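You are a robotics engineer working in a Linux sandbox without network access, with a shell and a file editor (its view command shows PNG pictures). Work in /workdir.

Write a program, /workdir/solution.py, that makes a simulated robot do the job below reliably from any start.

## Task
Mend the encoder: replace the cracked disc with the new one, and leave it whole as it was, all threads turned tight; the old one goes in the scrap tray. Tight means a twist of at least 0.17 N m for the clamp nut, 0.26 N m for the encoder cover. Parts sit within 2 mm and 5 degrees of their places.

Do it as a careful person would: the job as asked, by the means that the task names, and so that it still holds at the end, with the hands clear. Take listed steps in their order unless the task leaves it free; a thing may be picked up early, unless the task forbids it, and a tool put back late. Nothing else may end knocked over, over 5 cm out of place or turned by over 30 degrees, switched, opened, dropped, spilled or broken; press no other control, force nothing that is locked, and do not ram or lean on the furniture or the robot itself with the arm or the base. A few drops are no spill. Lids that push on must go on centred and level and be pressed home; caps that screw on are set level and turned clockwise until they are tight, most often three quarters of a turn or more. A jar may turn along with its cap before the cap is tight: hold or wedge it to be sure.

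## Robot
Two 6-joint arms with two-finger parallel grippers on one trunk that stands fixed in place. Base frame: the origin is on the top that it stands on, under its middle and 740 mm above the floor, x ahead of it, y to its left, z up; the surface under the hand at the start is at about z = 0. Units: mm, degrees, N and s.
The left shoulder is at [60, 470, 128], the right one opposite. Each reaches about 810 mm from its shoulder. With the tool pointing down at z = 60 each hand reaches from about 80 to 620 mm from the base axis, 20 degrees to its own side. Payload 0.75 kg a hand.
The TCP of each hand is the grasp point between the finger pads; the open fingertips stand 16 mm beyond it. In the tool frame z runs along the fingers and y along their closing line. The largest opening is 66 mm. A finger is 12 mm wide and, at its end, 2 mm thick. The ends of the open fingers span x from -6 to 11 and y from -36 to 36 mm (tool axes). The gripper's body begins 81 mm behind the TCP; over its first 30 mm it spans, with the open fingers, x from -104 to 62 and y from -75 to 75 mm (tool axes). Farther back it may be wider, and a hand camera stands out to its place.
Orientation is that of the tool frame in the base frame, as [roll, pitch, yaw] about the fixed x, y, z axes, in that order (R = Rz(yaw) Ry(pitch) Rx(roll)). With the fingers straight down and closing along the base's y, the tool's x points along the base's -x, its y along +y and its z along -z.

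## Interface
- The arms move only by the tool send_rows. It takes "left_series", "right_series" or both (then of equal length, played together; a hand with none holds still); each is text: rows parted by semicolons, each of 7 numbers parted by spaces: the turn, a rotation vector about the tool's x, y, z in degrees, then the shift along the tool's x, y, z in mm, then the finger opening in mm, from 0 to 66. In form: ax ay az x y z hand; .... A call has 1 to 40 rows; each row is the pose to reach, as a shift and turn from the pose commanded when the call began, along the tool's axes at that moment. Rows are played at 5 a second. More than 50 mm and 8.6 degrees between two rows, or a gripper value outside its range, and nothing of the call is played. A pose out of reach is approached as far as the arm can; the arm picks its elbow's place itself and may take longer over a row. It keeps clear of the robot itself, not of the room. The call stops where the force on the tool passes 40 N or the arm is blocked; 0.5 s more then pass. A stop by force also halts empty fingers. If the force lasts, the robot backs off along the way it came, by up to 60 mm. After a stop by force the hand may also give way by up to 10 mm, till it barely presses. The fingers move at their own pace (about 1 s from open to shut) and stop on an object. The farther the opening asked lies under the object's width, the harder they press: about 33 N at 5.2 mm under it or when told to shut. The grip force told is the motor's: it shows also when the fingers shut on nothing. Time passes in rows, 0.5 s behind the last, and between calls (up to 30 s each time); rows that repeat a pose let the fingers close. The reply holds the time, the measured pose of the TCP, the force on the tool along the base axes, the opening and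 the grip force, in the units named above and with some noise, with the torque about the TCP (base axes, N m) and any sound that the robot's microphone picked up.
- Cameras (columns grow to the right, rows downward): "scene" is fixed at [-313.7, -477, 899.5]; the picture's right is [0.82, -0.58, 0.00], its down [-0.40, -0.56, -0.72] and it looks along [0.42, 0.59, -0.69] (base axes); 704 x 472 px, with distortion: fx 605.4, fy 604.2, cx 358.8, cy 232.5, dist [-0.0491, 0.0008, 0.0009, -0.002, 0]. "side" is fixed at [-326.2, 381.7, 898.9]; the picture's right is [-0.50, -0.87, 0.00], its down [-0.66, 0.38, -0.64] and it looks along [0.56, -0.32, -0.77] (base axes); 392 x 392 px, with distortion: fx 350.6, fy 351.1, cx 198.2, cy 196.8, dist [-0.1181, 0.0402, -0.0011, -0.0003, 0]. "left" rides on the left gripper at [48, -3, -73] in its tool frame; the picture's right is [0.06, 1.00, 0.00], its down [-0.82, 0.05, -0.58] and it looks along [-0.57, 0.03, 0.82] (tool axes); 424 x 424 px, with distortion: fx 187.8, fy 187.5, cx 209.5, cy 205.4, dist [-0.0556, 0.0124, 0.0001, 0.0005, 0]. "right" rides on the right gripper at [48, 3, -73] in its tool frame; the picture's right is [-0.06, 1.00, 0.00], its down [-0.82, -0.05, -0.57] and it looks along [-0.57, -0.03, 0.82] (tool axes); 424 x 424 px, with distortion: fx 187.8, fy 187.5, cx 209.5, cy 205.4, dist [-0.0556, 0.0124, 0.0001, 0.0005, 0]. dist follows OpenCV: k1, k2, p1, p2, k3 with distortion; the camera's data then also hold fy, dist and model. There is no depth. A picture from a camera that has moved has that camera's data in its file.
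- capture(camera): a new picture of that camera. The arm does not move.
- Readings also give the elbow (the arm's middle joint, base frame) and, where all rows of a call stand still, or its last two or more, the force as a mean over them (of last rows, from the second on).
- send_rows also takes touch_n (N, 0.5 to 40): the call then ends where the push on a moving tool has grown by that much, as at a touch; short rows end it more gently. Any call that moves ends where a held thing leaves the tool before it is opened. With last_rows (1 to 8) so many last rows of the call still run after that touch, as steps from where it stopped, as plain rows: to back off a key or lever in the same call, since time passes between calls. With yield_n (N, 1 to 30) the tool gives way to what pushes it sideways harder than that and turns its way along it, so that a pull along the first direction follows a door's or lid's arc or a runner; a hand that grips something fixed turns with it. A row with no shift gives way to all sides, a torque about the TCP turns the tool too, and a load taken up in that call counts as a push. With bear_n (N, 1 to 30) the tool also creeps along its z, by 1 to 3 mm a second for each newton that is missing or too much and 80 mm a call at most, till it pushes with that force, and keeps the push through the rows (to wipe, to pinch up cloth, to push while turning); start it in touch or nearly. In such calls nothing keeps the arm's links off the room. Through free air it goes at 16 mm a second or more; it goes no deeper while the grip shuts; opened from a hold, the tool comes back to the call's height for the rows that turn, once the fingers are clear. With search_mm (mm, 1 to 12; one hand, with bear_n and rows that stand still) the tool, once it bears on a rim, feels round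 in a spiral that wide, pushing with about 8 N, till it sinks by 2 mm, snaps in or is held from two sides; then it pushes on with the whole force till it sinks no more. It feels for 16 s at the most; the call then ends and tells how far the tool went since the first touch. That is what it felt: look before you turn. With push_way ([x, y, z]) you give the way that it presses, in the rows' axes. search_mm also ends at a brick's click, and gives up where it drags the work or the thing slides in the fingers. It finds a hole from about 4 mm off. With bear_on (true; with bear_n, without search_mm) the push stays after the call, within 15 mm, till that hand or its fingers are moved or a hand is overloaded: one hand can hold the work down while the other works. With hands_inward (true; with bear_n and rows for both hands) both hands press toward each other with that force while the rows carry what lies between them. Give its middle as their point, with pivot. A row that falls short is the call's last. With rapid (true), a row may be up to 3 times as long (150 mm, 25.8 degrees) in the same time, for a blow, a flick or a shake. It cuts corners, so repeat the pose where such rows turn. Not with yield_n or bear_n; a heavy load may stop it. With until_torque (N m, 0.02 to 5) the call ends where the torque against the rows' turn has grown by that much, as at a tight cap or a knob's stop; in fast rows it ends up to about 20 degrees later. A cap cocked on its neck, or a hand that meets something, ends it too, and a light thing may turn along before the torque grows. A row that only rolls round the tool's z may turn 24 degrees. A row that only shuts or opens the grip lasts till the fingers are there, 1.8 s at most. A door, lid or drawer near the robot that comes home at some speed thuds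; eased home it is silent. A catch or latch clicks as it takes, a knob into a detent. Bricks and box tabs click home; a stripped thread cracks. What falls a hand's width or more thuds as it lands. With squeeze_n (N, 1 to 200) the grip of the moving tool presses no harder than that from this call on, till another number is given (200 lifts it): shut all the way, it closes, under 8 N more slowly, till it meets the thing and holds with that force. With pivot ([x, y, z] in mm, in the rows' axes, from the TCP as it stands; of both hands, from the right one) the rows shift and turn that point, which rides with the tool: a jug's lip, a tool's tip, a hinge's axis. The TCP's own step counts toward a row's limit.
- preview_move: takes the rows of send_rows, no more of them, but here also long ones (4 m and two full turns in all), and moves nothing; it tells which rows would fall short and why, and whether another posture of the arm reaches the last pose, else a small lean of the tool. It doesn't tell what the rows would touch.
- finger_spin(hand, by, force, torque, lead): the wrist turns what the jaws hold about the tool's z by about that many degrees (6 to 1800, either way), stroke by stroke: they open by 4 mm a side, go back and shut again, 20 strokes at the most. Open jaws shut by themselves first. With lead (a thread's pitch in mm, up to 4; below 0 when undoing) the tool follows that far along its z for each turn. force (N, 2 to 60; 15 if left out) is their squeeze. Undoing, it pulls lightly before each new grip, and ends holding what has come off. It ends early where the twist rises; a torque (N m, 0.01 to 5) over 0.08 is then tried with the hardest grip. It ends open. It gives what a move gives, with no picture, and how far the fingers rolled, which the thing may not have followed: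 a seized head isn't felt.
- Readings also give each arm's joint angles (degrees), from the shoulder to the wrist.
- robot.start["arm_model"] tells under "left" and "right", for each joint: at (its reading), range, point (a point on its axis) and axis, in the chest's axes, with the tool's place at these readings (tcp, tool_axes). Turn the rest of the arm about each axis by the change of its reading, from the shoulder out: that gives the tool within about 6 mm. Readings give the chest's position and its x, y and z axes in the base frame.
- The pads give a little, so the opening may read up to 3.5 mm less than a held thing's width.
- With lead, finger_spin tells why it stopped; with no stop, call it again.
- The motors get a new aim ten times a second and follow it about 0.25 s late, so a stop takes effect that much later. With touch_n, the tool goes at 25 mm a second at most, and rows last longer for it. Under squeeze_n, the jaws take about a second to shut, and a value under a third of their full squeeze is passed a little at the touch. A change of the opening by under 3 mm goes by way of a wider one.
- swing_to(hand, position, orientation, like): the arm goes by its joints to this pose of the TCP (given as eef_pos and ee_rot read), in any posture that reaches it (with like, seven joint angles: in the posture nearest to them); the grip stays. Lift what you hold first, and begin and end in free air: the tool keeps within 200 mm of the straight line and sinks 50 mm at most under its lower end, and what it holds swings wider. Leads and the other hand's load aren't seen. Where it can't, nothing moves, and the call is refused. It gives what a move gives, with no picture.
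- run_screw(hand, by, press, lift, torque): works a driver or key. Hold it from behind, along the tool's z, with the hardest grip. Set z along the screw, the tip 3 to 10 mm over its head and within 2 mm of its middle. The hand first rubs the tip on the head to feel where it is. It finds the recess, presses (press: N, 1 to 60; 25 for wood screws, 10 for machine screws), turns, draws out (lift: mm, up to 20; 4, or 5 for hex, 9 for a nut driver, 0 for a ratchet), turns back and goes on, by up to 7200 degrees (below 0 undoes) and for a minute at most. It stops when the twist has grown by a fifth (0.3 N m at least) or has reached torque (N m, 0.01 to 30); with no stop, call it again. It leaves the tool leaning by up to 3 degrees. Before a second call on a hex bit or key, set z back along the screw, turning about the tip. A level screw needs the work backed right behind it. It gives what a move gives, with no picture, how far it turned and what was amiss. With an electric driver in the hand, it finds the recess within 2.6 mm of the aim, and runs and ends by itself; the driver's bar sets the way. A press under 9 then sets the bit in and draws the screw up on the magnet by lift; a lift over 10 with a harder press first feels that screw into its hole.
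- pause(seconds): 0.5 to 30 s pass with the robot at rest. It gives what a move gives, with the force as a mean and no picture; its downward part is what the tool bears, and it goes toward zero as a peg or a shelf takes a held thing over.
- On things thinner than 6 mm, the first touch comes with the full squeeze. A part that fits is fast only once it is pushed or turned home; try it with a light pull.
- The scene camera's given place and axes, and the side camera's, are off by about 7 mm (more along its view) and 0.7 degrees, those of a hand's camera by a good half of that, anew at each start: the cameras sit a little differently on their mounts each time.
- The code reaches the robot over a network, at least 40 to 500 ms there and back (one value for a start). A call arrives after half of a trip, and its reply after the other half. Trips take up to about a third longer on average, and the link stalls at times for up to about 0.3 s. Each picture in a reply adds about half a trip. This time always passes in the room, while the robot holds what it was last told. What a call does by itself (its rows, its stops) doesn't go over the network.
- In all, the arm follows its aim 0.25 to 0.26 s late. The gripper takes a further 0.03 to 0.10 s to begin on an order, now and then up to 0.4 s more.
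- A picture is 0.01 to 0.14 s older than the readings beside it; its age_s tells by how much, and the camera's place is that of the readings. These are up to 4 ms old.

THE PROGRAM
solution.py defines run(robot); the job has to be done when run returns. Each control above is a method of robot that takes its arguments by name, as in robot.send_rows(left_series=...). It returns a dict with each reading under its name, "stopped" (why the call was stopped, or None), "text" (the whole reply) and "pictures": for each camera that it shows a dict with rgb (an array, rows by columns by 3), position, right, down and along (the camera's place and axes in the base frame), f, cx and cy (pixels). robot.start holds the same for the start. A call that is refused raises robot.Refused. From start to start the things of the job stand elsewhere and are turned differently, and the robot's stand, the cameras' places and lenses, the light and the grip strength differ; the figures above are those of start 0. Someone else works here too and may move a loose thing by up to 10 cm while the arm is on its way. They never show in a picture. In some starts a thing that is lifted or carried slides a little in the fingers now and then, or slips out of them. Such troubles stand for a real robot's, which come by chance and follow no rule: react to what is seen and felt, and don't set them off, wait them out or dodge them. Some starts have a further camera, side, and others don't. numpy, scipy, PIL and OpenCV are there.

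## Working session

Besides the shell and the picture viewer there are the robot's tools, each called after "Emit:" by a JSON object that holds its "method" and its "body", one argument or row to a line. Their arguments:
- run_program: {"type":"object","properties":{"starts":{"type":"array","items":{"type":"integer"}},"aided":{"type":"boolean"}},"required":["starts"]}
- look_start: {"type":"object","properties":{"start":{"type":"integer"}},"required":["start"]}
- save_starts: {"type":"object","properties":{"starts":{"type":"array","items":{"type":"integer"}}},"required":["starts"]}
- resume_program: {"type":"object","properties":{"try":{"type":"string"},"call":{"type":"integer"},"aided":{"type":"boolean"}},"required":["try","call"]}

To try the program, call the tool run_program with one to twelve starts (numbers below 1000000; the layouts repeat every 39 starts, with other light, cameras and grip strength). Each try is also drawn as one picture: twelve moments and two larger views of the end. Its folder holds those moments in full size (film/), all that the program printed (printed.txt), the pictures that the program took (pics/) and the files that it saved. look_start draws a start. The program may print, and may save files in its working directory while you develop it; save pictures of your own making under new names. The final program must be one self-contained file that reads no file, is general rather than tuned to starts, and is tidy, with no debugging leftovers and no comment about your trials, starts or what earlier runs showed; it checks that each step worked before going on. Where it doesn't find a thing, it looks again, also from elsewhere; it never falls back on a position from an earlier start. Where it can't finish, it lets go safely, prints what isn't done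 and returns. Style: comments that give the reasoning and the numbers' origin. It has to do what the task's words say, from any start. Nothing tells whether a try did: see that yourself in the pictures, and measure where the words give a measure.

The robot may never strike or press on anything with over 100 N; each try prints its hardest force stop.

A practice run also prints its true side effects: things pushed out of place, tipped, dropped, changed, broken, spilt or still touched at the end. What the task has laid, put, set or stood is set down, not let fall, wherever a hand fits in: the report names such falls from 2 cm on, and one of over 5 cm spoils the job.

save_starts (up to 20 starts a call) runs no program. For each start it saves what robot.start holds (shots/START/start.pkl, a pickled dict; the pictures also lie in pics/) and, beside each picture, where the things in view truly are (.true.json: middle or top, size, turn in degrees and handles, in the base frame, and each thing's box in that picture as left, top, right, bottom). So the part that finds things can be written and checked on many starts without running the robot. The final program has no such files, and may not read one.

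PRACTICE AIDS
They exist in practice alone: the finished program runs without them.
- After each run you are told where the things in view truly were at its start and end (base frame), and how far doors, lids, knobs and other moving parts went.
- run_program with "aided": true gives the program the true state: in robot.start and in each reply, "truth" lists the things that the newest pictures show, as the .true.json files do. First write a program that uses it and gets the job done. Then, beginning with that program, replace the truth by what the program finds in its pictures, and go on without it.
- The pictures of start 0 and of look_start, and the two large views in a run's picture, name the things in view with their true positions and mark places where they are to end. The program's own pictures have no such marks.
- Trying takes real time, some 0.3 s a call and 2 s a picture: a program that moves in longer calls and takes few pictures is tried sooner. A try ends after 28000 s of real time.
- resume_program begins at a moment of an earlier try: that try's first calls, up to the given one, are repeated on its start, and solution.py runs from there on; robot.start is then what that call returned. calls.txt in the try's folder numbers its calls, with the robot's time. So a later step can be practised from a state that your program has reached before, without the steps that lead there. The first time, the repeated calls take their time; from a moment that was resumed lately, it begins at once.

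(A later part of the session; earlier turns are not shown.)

```bash
cd /workdir && cat src/3_vision.py src/4_table.py
```

```text
# ------------------------------------------------------ poses from pictures

class View:
    """A picture with its camera. `pose` is the camera's, and may be bettered."""

    def __init__(self, picture):
        rgb = np.asarray(picture["rgb"], np.float32)
        # The exposure differs, so the bulk of the picture is brought to one level.
        self.rgb = rgb * (150 / max(float(np.percentile(rgb.mean(2), 65)), 30))
        self.layers = [cv2.GaussianBlur(layer, (0, 0), 0.6) for layer in
                       (self.rgb.mean(2), self.rgb[..., 0] - self.rgb[..., 2])]
        self.focal = np.array([picture["f"], picture.get("fy", picture["f"])])
        self.centre = np.array([picture["cx"], picture["cy"]])
        self.dist = picture.get("dist", (0, 0, 0, 0, 0))
        axes = np.array([picture["right"], picture["down"], picture["along"]]).T
        self.pose = pose(picture["position"], Rotation.from_matrix(axes).as_matrix())
        self.open = np.zeros(rgb.shape[:2], np.float32)  # 1 where the room shows
        self.open[3:-3, 3:-3] = 1

    def project(self, points):
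        local = (points - self.pose[:3, 3]) @ self.pose[:3, :3]
        # Far outside the picture the lens formula folds back, hence the clip.
        x, y = (np.clip(local[..., k] / np.maximum(local[..., 2], 1e-3), -2, 2) for k in (0, 1))
        k1, k2, p1, p2, k3 = self.dist
        r2 = x * x + y * y
        scale = 1 + r2 * (k1 + r2 * (k2 + r2 * k3))
        return np.stack([x * scale + 2 * p1 * x * y + p2 * (r2 + 2 * x * x),
                         y * scale + p1 * (r2 + 2 * y * y) + 2 * p2 * x * y],
                        -1) * self.focal + self.centre

    def pixel_size(self, frame):
        return norm(frame[:3, 3] - self.pose[:3, 3]) / self.focal[0]

    def mask_fingers(self, tool, opening):
        """Blank out a wedge from each fingertip to the picture's border."""
        for corners in finger_corners(opening):
            wedge = self.project(apply(tool, corners))
            wedge[0] += 20 * (wedge[0] - wedge[1])
            wedge[4] += 20 * (wedge[4] - wedge[3])
            wedge = [np.round(wedge).astype(np.int32)]
            cv2.fillPoly(self.open, wedge, 0)
            cv2.polylines(self.open, wedge, True, 0, 6)


def sample(image, pixels):
    flat = np.ascontiguousarray(pixels, np.float32).reshape(len(pixels), -1, 2)
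    values = cv2.remap(image, flat, None, cv2.INTER_LINEAR, borderMode=cv2.BORDER_REPLICATE)
    return values.reshape(pixels.shape[:-1] + image.shape[2:])


def sample_layers(view, edges, pixels):
    """Each edge point's own layer at its pixels (points x ... x 2)."""
    values = np.zeros(pixels.shape[:-1])
    for number, layer in enumerate(view.layers):
        own = edges[:, 9] == number
        if own.any():
            values[own] = sample(layer, pixels[own])
    return values


def signed(fall, edges):
    return np.where(edges[:, 10:] == 0, abs(fall), fall * edges[:, 10:])


def seen_edges(view, shape, frame, covered_by, gap):
    """The outline in sight, `gap` pixels apart, with its pixels and normals."""
    eye = view.pose[:3, 3]
    edges = shape.outline(apply(inv(frame), eye), gap * view.pixel_size(frame))
    for other, at in covered_by:
        edges = edges[~other.hides(apply(inv(at) @ frame, edges[:, :3]), apply(inv(at), eye), 1.5)]
    pixels, along, outward = (view.project(apply(frame, edges[:, :3] + nudge))
                              for nudge in (0, 0.1 * edges[:, 3:6], 0.1 * edges[:, 6:9]))
    normals = unit(along - pixels)[:, ::-1] * (1, -1)
    normals[((outward - pixels) * normals).sum(1) < 0] *= -1
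    return edges, pixels, normals


def scan(view, shape, frame, span, axes, covered_by):
    """Shift the shape over a grid of +-span along axes, to where most edges show."""
    edges, _, normals = seen_edges(view, shape, frame, covered_by, 5)
    if len(edges) < 8:
        return frame
    # Steps of 1.3 pixels cannot jump an edge; a shift along z shows less.
    steps = 1.3 * view.pixel_size(frame) * np.array([1, 1, 2.5])
    lines = [step * np.arange(-(far // step), far // step + 1) for far, step in zip(span, steps)]
    shifts = np.stack(np.meshgrid(*lines), -1).reshape(-1, 3) @ axes.T
    pixels = view.project(apply(frame, edges[:, :3])[:, None] + shifts)
    across = 1.5 * normals[:, None]
    fall = np.maximum(signed(sample_layers(view, edges, pixels - across)
                             - sample_layers(view, edges, pixels + across), edges), 0)
    # Each point's say levels off, so a few hard edges don't outvote the rest.
    score = (fall / (fall + 25) * sample(view.open, pixels)).sum(0)
    return shift(*shifts[score.argmax()]) @ frame


def nearest_edges(view, edges, pixels, normals, reach):
    """How far along its normal each point finds an edge, and how strong a one."""
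    offsets = np.arange(-reach - 1.5, reach + 1.6, 0.5)
    # Averaging along the edge blurs the disc's slits into one dark band.
    beside = np.array([-1.5, -0.5, 0.5, 1.5])[:, None] * (normals[:, ::-1] * (1, -1))[:, None]
    lines = pixels[:, None] + offsets[:, None] * normals[:, None]
    profile = sample_layers(view, edges, lines[:, :, None] + beside[:, None]).mean(2)
    fall = signed(profile[:, :-4] - profile[:, 4:], edges)
    before, here, after, offsets = fall[:, :-2], fall[:, 1:-1], fall[:, 2:], offsets[3:-3]
    strength = np.where((here >= before) & (here > after), np.maximum(here, 0), 0)
    best = np.arange(len(edges)), (strength ** 0.5 * (1 - 0.4 * (offsets / reach) ** 2)).argmax(1)
    # The top of the parabola through three samples gives fractions of a pixel.
    fine = 0.25 * (before - after) / np.minimum(before - 2 * here + after, -1e-6)
    return offsets[best[1]] + np.clip(fine[best], -0.25, 0.25), strength[best]


def refine(view, shape, frame, expected, doubt, axes, covered_by):
    """Pull the outline onto the picture's edges, held to the expected pose.

    Returns the pose, and the share of the outline that then lies on an edge.
    """
    hold = np.array(doubt, float) ** -2
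    for reach in 4, 3, 2, 2, 1.5:
        edges, pixels, normals = seen_edges(view, shape, frame, covered_by, 2.4)
        shown = sample(view.open, pixels) > 0.5 if len(edges) else np.zeros(0, bool)
        if shown.sum() < 20:
            return frame, 0.0
        edges, pixels, normals = edges[shown], pixels[shown], normals[shown]
        offsets, strength = nearest_edges(view, edges, pixels, normals, reach)
        found = pixels + offsets[:, None] * normals
        for step in range(4):
            points = apply(frame, edges[:, :3])
            pixels = view.project(points)
            miss = ((found - pixels) * normals).sum(1)
            by_shift = np.stack([((view.project(points + 0.1 * axis) - pixels) * normals).sum(1)
                                 for axis in axes.T], 1) / 0.1
            by_turn = np.radians(np.cross((points - frame[:3, 3]) @ axes, by_shift))
            slope = np.c_[by_shift, by_turn]
            # Faint edges may be grain, and far ones some other thing's.
            tolerance = max(0.4, 0.3 * reach * 0.8 ** step)
            weight = 2 * np.clip((strength - 5) / 25, 0, 1) / (1 + (miss / tolerance) ** 2) ** 2
            astray = np.r_[(expected[:3, 3] - frame[:3, 3]) @ axes,
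                           rotvec(expected[:3, :3] @ frame[:3, :3].T) @ axes]
            change = np.linalg.solve(slope.T @ (slope * weight[:, None]) + np.diag(hold),
                                     slope.T @ (weight * miss) + hold * astray)
            frame = pose(frame[:3, 3] + axes @ change[:3],
                         rotation(axes @ change[3:]) @ frame[:3, :3])
    return frame, float(np.mean((abs(miss) < 0.8) & (strength > 8)))


def locate(view, shape, guesses, span, doubt, axes=np.eye(3), covered_by=()):
    """The best fit from any of the guesses, the first being the expected pose.

    `span` is how far to search and `doubt` how unsure that pose is (three
    shifts, three turns), both along `axes`. Returns the pose and its match.
    """
    return max((refine(view, shape, scan(view, shape, guess, span, axes, covered_by),
                       guesses[0], doubt, axes, covered_by) for guess in guesses),
               key=lambda fit: fit[1])


def looks_warm(view, part, frame):
    """Whether the part's top is coloured; a highlight may bleach some of it."""
    radius, z = (17, 3) if part.shape is DISC_SHAPE else (0.35 * part.width, part.height)
    ring = [apply(frame @ turn(z=angle), (radius, 0, z)) for angle in range(0, 360, 10)]
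    pixels = view.project(np.array(ring))
    light, warm = (sample(layer, pixels) for layer in view.layers)
    return np.percentile(warm / (light + 10), 85) > 0.42


# ----------------------------------------------------- the table from above

CELL = 2.0  # of a map that covers the left arm's reach
GRID = np.stack(np.meshgrid(np.arange(-120, 500, CELL), np.arange(-260, 540, CELL)), -1)
LEAFLET_WIDTH = 420  # an A3 sheet, which leans back by half its height


def from_above(view, image, height):
    """The image laid onto the map at this height, and where that is seen."""
    pixels = view.project(np.dstack([GRID, np.full(GRID.shape[:2], height)]))
    return sample(image, pixels), sample(view.open, pixels) > 0.99


def edge_field(view, layer, height):
    """On the map, the way in which a layer rises; about 1 long at any edge."""
    flat, seen = from_above(view, view.layers[layer], height)
    slope = np.dstack([cv2.Sobel(flat, -1, 1, 0), cv2.Sobel(flat, -1, 0, 1)]) / 8
    return slope * seen[..., None] / (norm(slope, axis=2, keepdims=True) + 6), seen


def offsets_within(radius):
    """The offsets (mm) of the cells of a filter that reaches this far."""
    line = CELL * np.arange(-(radius // CELL), radius // CELL + 1)
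    return np.stack(np.meshgrid(line, line), -1)


def correlate(image, kernel):
    return cv2.filter2D(np.float32(image), -1, np.float32(kernel), borderType=cv2.BORDER_CONSTANT)


def peaks(score, count):
    """The best places on a map, 30 mm or more apart, as (score, place)."""
    score, found = score.copy(), []
    for _ in range(count):
        best = np.unravel_index(score.argmax(), score.shape)
        found.append((score[best], GRID[best]))
        score[norm(GRID - GRID[best], axis=2) < 30] = -np.inf
    return found


def ring_votes(view, shape, table):
    """For each cell, how well the shape's rings show if it stands there."""
    votes = 0
    for radius, z, layer, sign in shape.rings:
        if sign:
            field, _ = edge_field(view, layer, table + z)
            offsets = offsets_within(radius + 4)
            ring = np.exp(-((norm(offsets, axis=2) - radius) / CELL) ** 2)
            kernel = -sign * unit(offsets) * (ring / ring.sum())[..., None]
            votes += sum(correlate(field[..., k], kernel[..., k]) for k in (0, 1))
    return votes / len(shape.rings)


def find_leaflet(views, table):
    """The middle of the leaflet's foot, x away from the robot; None if unseen.

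    Its foot is the one long edge on the table with white on the far side.
    """
    fields, seen = zip(*(edge_field(view, LIGHT, table) for view in views))
    field = sum(fields) / np.maximum(sum(seen), 1)[..., None]
    offsets, lines = offsets_within(LEAFLET_WIDTH / 2), []
    for angle in np.arange(-40, 41, 1.5):
        axes = rotation((0, 0, angle))[:2, :2]
        line = np.exp(-(offsets @ axes[:, 0] / 4) ** 2)
        score, place = peaks(correlate(field @ axes[:, 0], line / line.sum())
                             * (GRID[..., 0] > 100), 1)[0]
        lines.append((score, shift(*place, table) @ turn(z=angle)))
    score, foot = max(lines, key=lambda line: line[0])
    return foot if score > 0.12 else None


def find_colour(views, test, height, radius):
    """The middle of the round patch that passes a colour test, or None."""
    total = count = 0
    for view in views:
        rgb, seen = from_above(view, view.rgb, height)
        total, count = total + seen * np.where(test(*rgb.transpose(2, 0, 1)), 1, -1), count + seen
    # The colour counts for within the radius and against around it, so that the
    # rim decides when the middle is hidden. Hidden cells have no say.
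    distance = norm(offsets_within(1.6 * radius), axis=2) / radius
    inner = np.clip(4 * (1 - distance), 0, 1)
    outer = np.clip(4 * (distance - 1), 0, 1) * (distance < 1.6)
    vote = total / np.maximum(count, 1)
    filled = correlate(np.maximum(vote, 0), inner / inner.sum())
    score, place = peaks(np.where(filled > 0.15, correlate(vote, inner - 0.5 * outer), -np.inf), 1)[0]
    return place if np.isfinite(score) else None


def is_red(r, g, b):
    """The tray. The orange of the cover and of its pictures has more green than blue."""
    return (r > 1.7 * g + 10) & (g - b < 0.15 * (r - b))


def is_blue(r, g, b):
    return b > 1.35 * r + 15


def bare_table(views, table):
    """The cells that some view shows as plain grey, with no edge on them."""
    bare = np.zeros(GRID.shape[:2], bool)
    for view in views:
        rgb, seen = from_above(view, cv2.GaussianBlur(view.rgb, (0, 0), 1), table)
        light = rgb.mean(2) + 1
        slope = np.hypot(cv2.Sobel(light, -1, 1, 0), cv2.Sobel(light, -1, 0, 1)) / 8
        plain = seen & (slope < 0.025 * light)
        tint = rgb / light[..., None]
        # The light colours the grey: take it from the palest plain cells.
        paleness = norm(tint - 1, axis=2)
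        grey = plain & (paleness <= np.percentile(paleness[plain], 30))
        bare |= (plain & (norm(tint - np.median(tint[grey], 0), axis=2) < 0.1)
                 & (light > 0.55 * np.median(light[grey])))
    return bare
```

```bash
cd /workdir && cat src/5_arm.py; cat dev/t1.py; cat dev/dbg.py
```

```text
# --------------------------------------------------------------------- arm

JOINTS = [0, 1, 3, 4, 5, 6]  # the third of the seven readings is no joint
# Friction lets each joint rest this far behind its command, as measured with
# small moves to and fro: up to 4 mm at the tool, each way.
PLAY = np.array([0.3, 0.52, 0.48, 0.12, 0.17, 0.3])
TRAVEL_HEIGHT = 170  # the held cover's foot passes 18 mm over the nut
TRAVEL_REACH = 500   # farther out, the tool can't point down at that height
FLIP = turn(x=180)   # from a part's axes to those of a tool that points down on it


class Arm:
    """The left arm, moved to true poses in spite of friction and wrong readings."""

    def __init__(self, robot):
        self.robot = robot
        start, model = robot.start, robot.start["arm_model"]["left"]
        chest = pose(start["chest position"], np.array(start["chest axes"]).T)
        self.pivots = apply(chest, model["point"])[JOINTS]
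        self.axes = unit(np.array(model["axis"])[JOINTS] @ chest[:3, :3].T)
        self.limits = np.array(model["range"])[JOINTS]
        self.base = self.pivots[0, :2]
        self.first_joints = np.array(model["at"])[JOINTS]
        self.first_pose = read_pose(start, "left")
        self.joints = self.first_joints.copy()  # as read
        self.offsets = np.zeros(6)              # true less read
        self.slack = np.zeros(6)                # commanded less read
        self.told_mount = inv(self.first_pose) @ View(start["pictures"]["left"]).pose
        self.mount = self.told_mount            # the camera in tool axes
        self.opening = 66.0                     # as commanded
        self.width = start["left_gripper_width"]
        self.holding = None

    def forward(self, joints):
        """The tool's pose, and its change (mm, degrees) per degree of each joint."""
        chain, axes, pivots = np.eye(4), [], []
        for axis, pivot, turned in zip(self.axes, self.pivots,
                                       rotation(self.axes * (joints - self.first_joints)[:, None])):
            axes.append(chain[:3, :3] @ axis)
            pivots.append(apply(chain, pivot))
            chain = chain @ pose(pivot - turned @ pivot, turned)
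        tool = chain @ self.first_pose
        return tool, np.c_[np.radians(np.cross(axes, tool[:3, 3] - pivots)), axes].T

    def inverse(self, goal, joints):
        """Newton's steps from these joints to the goal; None if it isn't reached."""
        for _ in range(40):
            tool, slope = self.forward(joints)
            miss = np.r_[goal[:3, 3] - tool[:3, 3], rotvec(goal[:3, :3] @ tool[:3, :3].T)]
            if abs(miss).max() < 0.01:
                return joints
            step = np.linalg.lstsq(slope, miss, rcond=1e-4)[0]
            joints = joints + step / max(1, abs(step).max() / 20)
        return None

    def solve(self, goal):
        """The readings at which the tool truly is at the goal, or None."""
        bearing = heading(goal[:2, 3] - self.base)
        roll = (heading(goal[:2, 0]) - bearing) % 360 - 180
        # Start from the usual posture: elbow up, tool down.
        joints = self.inverse(goal, np.array([-bearing, 0, 100, 0, 80, roll]))
        if joints is None:
            return None
        joints = joints - self.offsets
        inside = (joints > self.limits[:, 0] + 2) & (joints < self.limits[:, 1] - 2)
        return joints if inside.all() else None

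    @property
    def tool(self):
        return self.forward(self.joints + self.offsets)[0]

    @property
    def roll_now(self):
        return self.joints[5] + self.offsets[5]

    def facing(self, frame, roll):
        """The upright frame, spun so that a tool over it has its wrist at `roll`."""
        return untwisted(frame, turn(z=heading(frame[:2, 3] - self.base) + 180 + roll))

    def note(self, reading, asked=0.0):
        """Take in a pose reading; what was asked for and not done is slack."""
        joints = self.inverse(reading, self.joints + asked)
        if joints is None:
            raise Trouble("the arm's reading fits no posture")
        self.slack = np.clip(self.slack + asked - (joints - self.joints), -PLAY, PLAY)
        self.joints = joints

    def send(self, series, asked=0.0, **stops):
        reply = self.robot.send_rows(left_series=series, **stops)
        self.note(read_pose(reply, "left"), asked)
        self.width = reply["left_gripper_width"]
        # The pads give by up to 3.5 mm; anything less is no longer the part.
        if self.holding and self.width < self.holding.width - 5:
            part, self.holding = self.holding, None
            raise Slipped(f"the {part.name} slipped out of the fingers")
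        return reply

    def path(self, start, end, shares):
        """Joints along a way that arcs round the arm's base, at these shares of it."""
        ends = [self.forward(joints + self.offsets)[0][:3, 3] for joints in (start, end)]
        polar = np.array([(norm(p[:2] - self.base), heading(p[:2] - self.base), p[2]) for p in ends])
        path = []
        for share in shares:
            rough = start + share * (end - start) + self.offsets
            radius, bearing, z = polar[0] + share * (polar[1] - polar[0])
            place = apply(shift(*self.base) @ turn(z=bearing), (radius, 0, z))
            exact = self.inverse(pose(place, self.forward(rough)[0][:3, :3]), rough)
            path.append((rough if exact is None else exact) - self.offsets)
        return path

    def go(self, goal, pace=30, **stops):
        """One move, of up to `pace` mm a row. Returns why it stopped, if it did."""
        end = self.solve(goal)
        if end is None:
            raise Trouble("the arm can't reach there")
        between = inv(self.tool) @ goal
        # Easing in and out makes the fastest row 1.5 times the mean one.
        count = min(38, 1 + int(1.5 * max(norm(between[:3, 3]) / pace,
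                                          abs(end - self.joints)[[0, 3, 4, 5]].sum() / 7)))
        shares = np.arange(1, count + 1) / count
        if not stops:
            shares = shares ** 2 * (3 - 2 * shares)
        # Each joint's command leads by its play, on the side it moves to. The
        # lead builds up over the first tenth of a degree, so noise doesn't flip it.
        start = self.joints + self.slack
        last, slack, commands = self.joints, self.slack, []
        for joints in self.path(self.joints, end, shares):
            last, slack = joints, np.clip(slack + 8 * (joints - last), -PLAY, PLAY)
            commands.append(joints + slack)
        back = inv(self.forward(start)[0])
        steps = [back @ self.forward(command)[0] for command in commands]
        # Two rows of rest let the arm catch up before the reading.
        return self.send(as_series(steps + 2 * steps[-1:], self.opening),
                         commands[-1] - start, **stops)["stopped"]

    def move(self, goal, within=np.inf):
        """A move through free air, made again until it ends within so many mm."""
        for _ in range(5):
            stopped = self.go(goal)
            if stopped:
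                raise Trouble(f"the arm met something: {stopped}")
            miss = inv(goal) @ self.tool
            if norm(miss[:2, 3]) < within and abs(miss[2, 3]) < 2 * within and tilt(miss) < within:
                break

    def overhead(self, tool):
        out = tool[:2, 3] - self.base
        place = self.base + out * min(1, TRAVEL_REACH / norm(out))
        return pose((*place, max(tool[2, 3], TRAVEL_HEIGHT)), tool[:3, :3])

    def travel(self, goal, within=np.inf):
        """Go up, across and down; a short way needs no detour."""
        end = self.solve(goal)
        if end is None:
            raise Trouble("the arm can't reach there")
        if norm(goal[:2, 3] - self.tool[:2, 3]) > 25 or abs(end[5] - self.joints[5]) > 25:
            if self.tool[2, 3] < TRAVEL_HEIGHT - 5:
                self.move(self.overhead(self.tool))
            if abs(end[5] - self.joints[5]) > 60:
                self.roll(end[5] - self.joints[5])
            self.move(self.overhead(goal))
        self.move(goal, within)

    def reaches(self, above, goal):
        """Whether the arm gets from overhead to both poses, clear of the robot itself."""
        stations = [self.solve(tool) for tool in
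                    (self.overhead(self.tool), self.overhead(above), above, goal)]
        if any(joints is None for joints in stations):
            return False
        path = stations[:1] + self.path(*stations[:2], (0.25, 0.5, 0.75, 1)) + stations[2:]
        back = inv(self.forward(self.joints + self.slack)[0])
        series = as_series([back @ self.forward(joints)[0] for joints in path], self.opening)
        try:
            return "fall short" not in self.robot.preview_move(left_series=series)["text"]
        except self.robot.Refused:
            return False

    def roll(self, angle, rise=0.0, pace=20, **stops):
        """Turn the wrist alone; above 0 is anticlockwise as seen from above."""
        count = int(np.ceil(abs(angle) / pace))
        series = ";".join(f"0 0 {-angle * k / count:.3f} 0 0 {-rise * k / count:.3f} {self.opening}"
                          for k in range(1, count + 1))
        asked = np.linalg.lstsq(self.forward(self.joints)[1], [0, 0, rise, 0, 0, 0], rcond=1e-4)[0]
        return self.send(series, asked + (0, 0, 0, 0, 0, angle), **stops)

    def open(self, opening):
        self.holding, self.opening = None, opening
        self.send(as_series(2 * [np.eye(4)], opening))

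    def close_on(self, part):
        """Shut with the full grip; True if what is held is as wide as the part."""
        self.opening = 0.0
        for _ in range(2):  # the gripper now and then starts late
            self.send(as_series(3 * [np.eye(4)], 0))
            if self.width < part.width + 1.5:
                break
        self.holding = part if -4 < self.width - part.width < 2.5 else None
        return self.holding is not None

    def look(self):
        """A picture of the hand camera, with the joints at which it was taken."""
        view = View(self.robot.capture(camera="left")["pictures"]["left"])
        self.note(view.pose @ inv(self.told_mount))
        view.joints = self.joints
        view.pose = self.tool @ self.mount
        view.mask_fingers(self.tool, self.width)
        return view

    def find_mount(self):
        """Find how the camera sits on the hand, from the fingers in its pictures.

        It is told to about 4 mm and 0.4 degrees. With wide and with narrow
        jaws, the fingers stand against different backgrounds.
        """
        fits = []
        for opening in 40, 66:
            self.open(opening)
            view = View(self.robot.capture(camera="left")["pictures"]["left"])
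            view.pose = self.told_mount
            fits.append(locate(view, finger_shape(self.width), [np.eye(4)], (10, 9, 12),
                               (5, 5, 5, 0.4, 0.4, 0.4)))
        good = [tool for tool, match in fits if match > 0.75]
        if good:
            mean = pose(np.mean([tool[:3, 3] for tool in good], 0),
                        rotation(np.mean([rotvec(tool[:3, :3]) for tool in good], 0)))
            self.mount = inv(mean) @ self.told_mount
        return bool(good)

    def calibrate(self, sightings):
        """Fit the joints' offsets to views of the encoder; returns its pose.

        A sighting is the joints as read and the encoder's pose in the camera.
        The encoder stands level, on the table, and the same for every view.
        """
        def stand(values):
            return shift(*values[6:9]) @ turn(z=values[9])

        def misses(values):
            result = []
            for joints, seen in sightings:
                camera = self.forward(joints + values[:6])[0] @ self.mount
                miss = inv(stand(values)) @ camera @ seen
                # A fit is good to about 1/300 of its distance and 0.3 degrees.
                result += [apply(miss, (0, 0, 60)) - (0, 0, 60), rotvec(miss[:3, :3])]
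                result[-2:] = result[-2] * 300 / norm(seen[:3, 3]), result[-1] / 0.3
            # The tool is read 2 to 6 degrees wrong, mostly at the light wrist joints.
            return np.concatenate(result + [values[:6] / (1, 1, 1, 2, 2, 4), values[8:9] / 3])

        joints, seen = sightings[-1]
        first = self.forward(joints + self.offsets)[0] @ self.mount @ seen
        values = least_squares(misses, np.r_[self.offsets, first[:3, 3], heading(first[:, 0])],
                               loss="soft_l1").x
        self.offsets = values[:6]
        return stand(values)


def park_right_arm(robot):
    """Move the right hand to its own side, if it hangs over the left one's work."""
    tool = read_pose(robot.start, "right")
    x, y, z = tool[:3, 3]
    if y < -250:
        return
    height = max(z, 330)  # the fingertips pass 50 mm over the leaflets
    places = np.r_[np.linspace((x, y, z), (x, y, height), 5)[1:],
                   np.linspace((x, y, height), (300, -400, height), 20)[1:]]
    robot.send_rows(right_series=as_series([inv(tool) @ pose(place, tool[:3, :3])
                                            for place in places],
                                           robot.start["right_gripper_width"]))


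import sys,types,pickle,glob,time,numpy as np,cv2
src=''.join(open(f).read() for f in sorted(glob.glob('/workdir/src/[1-5]_*.py')))
S=types.ModuleType('S'); sys.modules['S']=S; exec(compile(src,'src','exec'),S.__dict__)
from S import *
import dbg
np.set_printoptions(precision=2,suppress=True,linewidth=200)
class R: pass
ims=[]
for st in (1,4,6,9,12,17):
    L=pickle.load(open(f'/workdir/runs/016_start{st}/log.pkl','rb')); r=R(); r.start=L[0][1]; arm=Arm(r)
    pics=[x['pictures']['left'] for w,x in L[1:] if 'left' in x.get('pictures',{})]
    t=time.time()
    v=View(pics[0]); v.pose=arm.told_mount
    tool,m=locate(v,finger_shape(66),[np.eye(4)],(10,9,12),(5,5,5,.4,.4,.4)); arm.mount=inv(tool)@arm.told_mount
    print(st,'mount',m,tool[:3,3],rotvec(tool[:3,:3]),round(time.time()-t,2))
    views=[];sight=[]
    for p in pics:
        v=View(p); arm.note(v.pose@inv(arm.told_mount)); v.joints=arm.joints; v.pose=arm.tool@arm.mount; v.mask_fingers(arm.tool,66); views.append(v)
        t=time.time(); pk=peaks(ring_votes(v,CLOSED_ENCODER,0),2)
        E,m=locate(v,CLOSED_ENCODER,[shift(*pk[0][1])@turn(z=a) for a in range(-36,54,18)],(10,10,20),(30,30,30,5,5,30))
        print('  enc',[(round(float(a),2),b) for a,b in pk],round(m,2),E[:3,3],rotvec(E[:3,:3]),round(time.time()-t,2))
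        if m>0.65: sight.append((v.joints,inv(v.pose)@E))
    W=arm.calibrate(sight); print('  offsets',arm.offsets,W[:3,3],rotvec(W[:3,:3]))
    for v in views: v.pose=arm.forward(v.joints+arm.offsets)[0]@arm.mount
    z=W[2,3]; t=time.time()
    F=find_leaflet(views,z); print('  leaflet',F[:3,3],heading(F[:,0]),round(time.time()-t,2))
    print('  tray',find_colour(views,is_red,z+14,62),'carrier',find_colour(views,is_blue,z+6,38))
    for v in views: print('  disc',[(round(float(a),2),b) for a,b in peaks(ring_votes(v,DISC_SHAPE,z),3)])
    b=bare_table(views,z); ims.append(np.dstack([b*255]*3).astype(np.uint8)[::-1])
dbg.sheet(ims,6)
import numpy as np,cv2,pickle,sys
sys.path.insert(0,'/workdir/dev')
from vis import *
np.set_printoptions(precision=2,suppress=True,linewidth=200)
def load(run):
    L=pickle.load(open(f'/workdir/runs/{run}/log.pkl','rb')); out=[]; last=None; truth={}
    for what,r in L:
        if 'left_eef_pos' in r: last=r
        t=r.get('truth')
        if t:
            for x in (t['things'] if isinstance(t,dict) else t): truth[x['name']]=x
        if 'left' in r.get('pictures',{}): out.append(dict(pic=r['pictures']['left'],r=last,truth=dict(truth),what=what,start=L[0][1]))
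    return out
def draw(view,items,box=None,sc=3,label=''):
    im=cv2.resize(view.rgb.astype(np.uint8),None,fx=sc,fy=sc,interpolation=cv2.INTER_CUBIC)
    allp=[]
    for px,col in items:
        allp.append(px)
        for p in px: cv2.circle(im,tuple(np.round(((p+.5)*sc-.5)*4).astype(int).tolist()),5,col,-1,cv2.LINE_AA,2)
    if box is not None:
        if np.isscalar(box):
            c=np.vstack(allp); c=(c.min(0)+c.max(0))/2 if len(c) else np.array([212,212])
            c=np.clip(c,box/2,[view.w-box/2,view.h-box/2]); box=[int(c[0]-box/2),int(c[1]-box/2),int(c[0]-box/2)+box,int(c[1]-box/2)+box]
        im=im[int(box[1]*sc):int(box[3]*sc),int(box[0]*sc):int(box[2]*sc)].copy()
    cv2.putText(im,label,(3,14),0,0.45,(255,255,0),1)
    return im
def sheet(ims,cols,out='/tmp/m.png'):
    h=max(i.shape[0] for i in ims); w=max(i.shape[1] for i in ims)
    W=np.zeros((h*((len(ims)+cols-1)//cols),w*cols,3),np.uint8)
    for k,i in enumerate(ims): W[k//cols*h:k//cols*h+i.shape[0],k%cols*w:k%cols*w+i.shape[1]]=i
    cv2.imwrite(out,W[...,::-1])
```

View /workdir/start0/pics/000_scene.png

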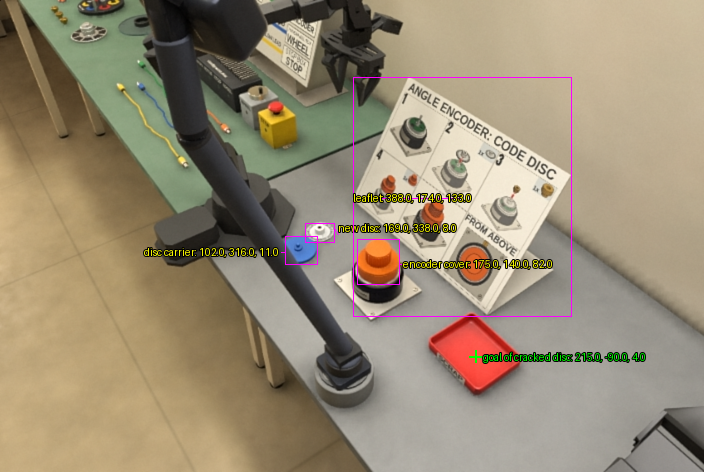

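```bash
cd /workdir && cat dev/base0.py; cat dev/e12.py; ls runs; cat dev/pr.sh; cat dev/g8.py; cat shots/0/pics/*scene*.true.json | head -120
```

```text
import numpy as np, pickle, os, json
from scipy.spatial.transform import Rotation as Rot
np.set_printoptions(precision=2,suppress=True,linewidth=200)
def down(yaw): return Rot.from_euler('xyz',[180,0,yaw],degrees=True).as_matrix()
class Arm:
    def __init__(s,robot):
        s.robot=robot; s.r=robot.start; s.grip=66.; s.log=[]; s.truth={}
        s.take(robot.start,'start')
    def take(s,r,what):
        if 'left_eef_pos' in r:
            s.r=r
            s.p=np.array(r['left_eef_pos']); s.R=Rot.from_euler('xyz',r['left_ee_rot'],degrees=True).as_matrix()
        t=r.get('truth')
        if t:
            for x in (t['things'] if isinstance(t,dict) else t): s.truth[x['name']]=x
        s.log.append((what,r))
        extra=[l for l in r['text'].split('\n') if not l.startswith(('left_','right_','chest','time','left joints allow'))]
        print(what,'t',r.get('time'),r.get('left_eef_pos'),r.get('left_ee_rot'),'F',r.get('left_contact_force'),'M',r.get('left_moment'),'w',r.get('left_gripper_width'),r.get('left_gripper_force'),'q',r.get('left_joint angles'),r.get('stopped'),extra,list(r.get('pictures',{})))
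        return r
    def rows(s,rows,what='rows',**kw):
        txt=';'.join(' '.join(f'{v:.3f}' for v in r) for r in rows)
        return s.take(s.robot.send_rows(left_series=txt,**kw),what)
    def rel(s,d,rv=(0,0,0),grip=None,step=25,hold=0,what='rel',**kw):
        if grip is not None: s.grip=grip
        d=np.array(d,float); rv=np.array(rv,float)
        n=int(max(1,np.ceil(np.linalg.norm(d)/step),np.ceil(np.linalg.norm(rv)/8)))
        rows=[[*(rv*k/n),*(d*k/n),s.grip] for k in range(1,n+1)]
        rows+= [rows[-1]]*hold
        return s.rows(rows,what,**kw)
    def to(s,p,R=None,n=1,**kw):
        R=s.R if R is None else R
        for i in range(n):
            r=s.rel(s.R.T@(np.array(p,float)-s.p),Rot.from_matrix(s.R.T@R).as_rotvec(degrees=True),what=f'to{np.round(p,1)}',**kw)
        return r
    def cap(s,c='left'):
        return s.take(s.robot.capture(camera=c),'cap '+c)
    def save(s,name='log.pkl'):
        pickle.dump(s.log,open(name,'wb'))
def run(robot):
    a=Arm(robot)
    try:
        a.to([a.p[0],a.p[1],max(a.p[2],310)])
        for rad,az in ((190,-50),(260,-90),(340,-60),(480,-75)):
            p=[60+rad*np.cos(np.radians(az)),470+rad*np.sin(np.radians(az)),300]
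            a.to(p,down(az+180),n=1,step=40,hold=2); a.cap()
        out=[]
        for p,yaw in (((15,330,90),140),((175,390,25),145),((175,390,25),235),((175,390,25),325),((11,138,25),80),((11,138,25),170)):
            d=a.R.T@(np.array(p,float)-a.p); rv=Rot.from_matrix(a.R.T@down(yaw)).as_rotvec(degrees=True)
            r=robot.preview_move(left_series=' '.join(f'{v:.2f}' for v in [*rv,*d,38]))
            out.append((p,yaw,{k:v for k,v in r.items() if k!='truth'}))
        open('preview.txt','w').write('\n'.join(map(str,out)))
    finally:
        a.save()
        print('\n'*3+' '*2000)
002_start1
004_start0
005_start0
006_start0
007_start0
008_start0
009_start0
010_start0
011_start0
012_start0
013_start0
014_start0
014_start1
014_start10
014_start17
014_start19
014_start2
014_start5
014_start8
015_start0
015_start5
016_start1
016_start12
016_start17
016_start4
016_start6
016_start9
#!/bin/bash
grep -v '^cap' $1/printed.txt | sed -e 's/q \[[^]]*, \([-0-9.]*\)\]/q6 \1/' -e "s/'size': \[[^]]*\], //" -e 's/None \[\] \[\]//' -e "s/{'name': //" | cut -c1-${2:-200}
from ba import *
from kin import *
import json,glob
G,FT=pickle.load(open('/tmp/fing.pkl','rb'))
S0=pickle.load(open('/workdir/shots/0/start.pkl','rb')); K=Kin(S0); X0=inv(read_T(S0))@View(S0['pictures']['left']).T
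X=pose([-0.9,-0.4,-1.31],turn([0.18,0.49,-0.06]))@inv(FT[0]); dq=np.array([-0.48,0.54,0.02,1.57,-0.9,2.69]); W=pose([175.75,135.04,-2.39])
def pic(n):
    f=glob.glob(f'/workdir/runs/0[01]*_start0/pics/{n:03d}_left.json'); f=[x for x in f if 7<=int(x.split('/')[3][:3])<=13][-1]
    p=json.load(open(f)); p['rgb']=cv2.imread(f[:-4]+'png')[...,::-1]
    v=View(p); tool=v.T@inv(X0); yaw=np.degrees(np.arctan2(tool[1,0],tool[0,0]))
    q=K.ik(tool,[71,0,105,0,75,(yaw-110+180)%360-180]); v.tool=K.fk(q+dq)[0]; v.T=v.tool@X
    return v
def base(D,pcb=True):
    h=D['plate']; zp=D['zp']; lines=[]
    for a in range(4):
        R=turn([0,0,90*a]); lines.append((R@[h,-h,zp],R@[h,h,zp],R@[1,0,0],LIGHT,1))
    return Shape(solids=[(D['rb'],zp,D['zh']),(D['rh'],D['zl'],D['zh']),(D['rf'],D['zh'],D['zf']),(D['rt'],54,D['ztr']),(D['rp'],54,D['zpcb']),(4,60,D['zsh'])],
      rings=[(D['rb'],zp,LIGHT,-1),(D['rf'],D['zh'],LIGHT,1),(D['rh'],D['zh'],LIGHT,-1),(D['rf'],D['zf'],LIGHT,1),(D['rp'],D['zpcb'],LIGHT,-1),(D['rs'],D['zsh'],LIGHT,1),(D['rco'],D['zco'],LIGHT,1)],
      walls=[(D['rb'],zp,D['zl'],LIGHT,-1),(D['rs'],68,D['zsh'],LIGHT,1)],lines=lines)
def nut(D):
    return Shape(solids=[(D['rn'],D['zn'],19),(D['rnc'],0,D['zn'])],rings=[(D['rn'],19,WARM,1),(D['rn'],D['zn'],WARM,1),(D['rnb'],19,LIGHT,-1)],walls=[(D['rn'],D['zn'],19,WARM,1)])
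def disc(D):
    return Shape(solids=[(D['rhub'],D['zd'],D['zhub'])],rings=[(D['rd'],D['zd'],LIGHT,1),(D['ro'],D['zd'],LIGHT,-1),(D['ri'],D['zd'],LIGHT,1),(D['rbore'],D['zhub'],LIGHT,-1),(D['rhub'],D['zhub'],LIGHT,0)])
D=dict(plate=62.2,zp=5.7,rb=48.9,rh=49.9,zl=40,zh=45,rf=42.6,zf=54,rt=35,ztr=62,rp=31,zpcb=63,rs=4,zsh=100,rco=8,zco=68,
       rn=12.3,zn=7,rnc=9,rnb=4.6,rd=30,ro=29,ri=21.7,zd=2,rbore=4.5,zhub=16,rhub=11)
if __name__=='__main__':
    ims=[]
    obs=[]
    for n in (263,267,271,277):
        v=pic(n); T0=inv(v.T)@W; obs.append(dict(view=v,T=T0,prior=T0,sigma=[1,1,1,.3,.3,.3],blocked=darkmask(v)))
    bundle(base,D,['zf','rp','zpcb','rs','zsh','rco','zco','rf','zh'],obs,8,(3,2,1.5),verbose=False); print(D)
    ims+=[draw(o['view'],[(edges(o['view'],base(D),o['T'],o['blocked'])[1],(0,255,0))],150,3.4) for o in obs[1:3]]
    obs=[]
    for n in (82,85,89,94,97,100):
        v=pic(n); T0=inv(v.T)@W@pose([0,0,84]); obs.append(dict(view=v,T=T0,prior=T0,sigma=[.5,.5,.5,.3,.3,.3],blocked=darkmask(v)))
    for n,p in ((271,None),(316,None)):
        pass
    bundle(nut,D,['rn','zn','rnb'],obs,6,(3,2,1.5)); print([ (inv(W)@o['view'].T@o['T'])[:3,3] for o in obs])
    ims+=[draw(o['view'],[(edges(o['view'],nut(D),o['T'],o['blocked'])[1],(0,255,0))],75,6.8) for o in obs[2:3]]
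    obs=[]
    for n in (271,274,277,280,283):
        v=pic(n); T0=inv(v.T)@pose([169.75,333,-2.4]); T,sc=shift_search(v,disc(D),T0,10,(.97,1,1.03),darkmask(v),step=1); obs.append(dict(view=v,T=T,prior=T0,sigma=[5,5,3,.5,.5,.5],blocked=darkmask(v)))
    bundle(disc,D,['ro','ri','zd','rbore','rhub'],obs,6,(2,1.5,1.2)); print([ (o['view'].T@o['T'])[:3,3] for o in obs])
    ims+=[draw(o['view'],[(edges(o['view'],disc(D),o['T'],o['blocked'])[1],(0,255,0))],150,3.4) for o in obs[2:5]]
    sheet(ims,3); print(D)
{"time_s": 0.0, "things": [{"name": "new disc", "centre": [169.0, 338.0, 8.0], "size": [60.0, 60.0, 16.0], "yaw": -102.0, "tilt": 0, "foot_top_z": [0.0, 16.0], "box": [305, 223, 334, 242]}, {"name": "encoder cover", "centre": [175.0, 140.0, 82.0], "size": [79.0, 79.0, 56.0], "yaw": -90.0, "tilt": 0, "foot_top_z": [54.0, 110.0], "box": [357, 239, 399, 284]}, {"name": "encoder scrap", "top": [215.0, -90.0, 4.0], "size": [124.0, 104.0], "yaw": -90.0}, {"name": "leaflet", "centre": [388.0, 174.0, 133.0], "size": [420.0, 193.0, 265.0], "yaw": -88.0, "tilt": 0, "foot_top_z": [0.0, 265.0], "box": [353, 77, 571, 316]}, {"name": "disc carrier", "centre": [102.0, 316.0, 11.0], "size": [76.0, 76.0, 22.0], "yaw": -82.0, "tilt": 0, "foot_top_z": [0.0, 22.0], "box": [285, 236, 317, 264]}, {"name": "card tray left back ear", "centre": [234.0, -558.0, 2.0], "handles": [[230.0, -536.0, 2.0]], "moves": "turns", "axis": [1.0, 0.0, 0.0], "pivot": [236.0, -585.0, 2.0], "now": 0.0, "shut_open": [90.0, 0.0]}, {"name": "card tray left inner wall", "centre": [145.0, -488.0, 2.0], "handles": [[145.0, -468.0, 2.0]], "moves": "turns", "axis": [1.0, 0.0, 0.0], "pivot": [145.0, -517.0, 2.0], "now": 0.0, "shut_open": [90.0, 0.0]}, {"name": "card tray left wall top", "centre": [145.0, -520.0, 2.0],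 "moves": "turns", "axis": [1.0, 0.0, 0.0], "pivot": [145.0, -524.0, 2.0], "now": 0.0, "shut_open": [90.0, 0.0]}, {"name": "leaflet", "centre": [474.0, -680.0, 133.0], "size": [420.0, 193.0, 265.0], "yaw": -90.0, "tilt": 0, "foot_top_z": [0.0, 265.0]}, {"name": "card tray left outer wall", "centre": [145.0, -552.0, 2.0], "moves": "turns", "axis": [1.0, 0.0, 0.0], "pivot": [145.0, -582.0, 2.0], "now": 0.0, "shut_open": [90.0, 0.0]}, {"name": "card tray back wall", "centre": [236.0, -680.0, 2.0], "moves": "turns", "axis": [0.0, -1.0, 0.0], "pivot": [206.0, -680.0, 2.0], "now": 0.0, "shut_open": [90.0, 0.0]}, {"name": "card tray", "centre": [145.0, -680.0, 2.0], "size": [196.0, 123.0, 3.0], "yaw": -90.0, "tilt": 0, "foot_top_z": [0.0, 3.0]}, {"name": "blue impeller", "centre": [50.0, -320.0, 23.0], "size": [56.0, 56.0, 47.0], "yaw": -79.0, "tilt": 0, "foot_top_z": [0.0, 47.0]}, {"name": "red impeller", "centre": [320.0, -770.0, 23.0], "size": [56.0, 56.0, 47.0], "yaw": -90.0, "tilt": 0, "foot_top_z": [0.0, 47.0]}]}
```

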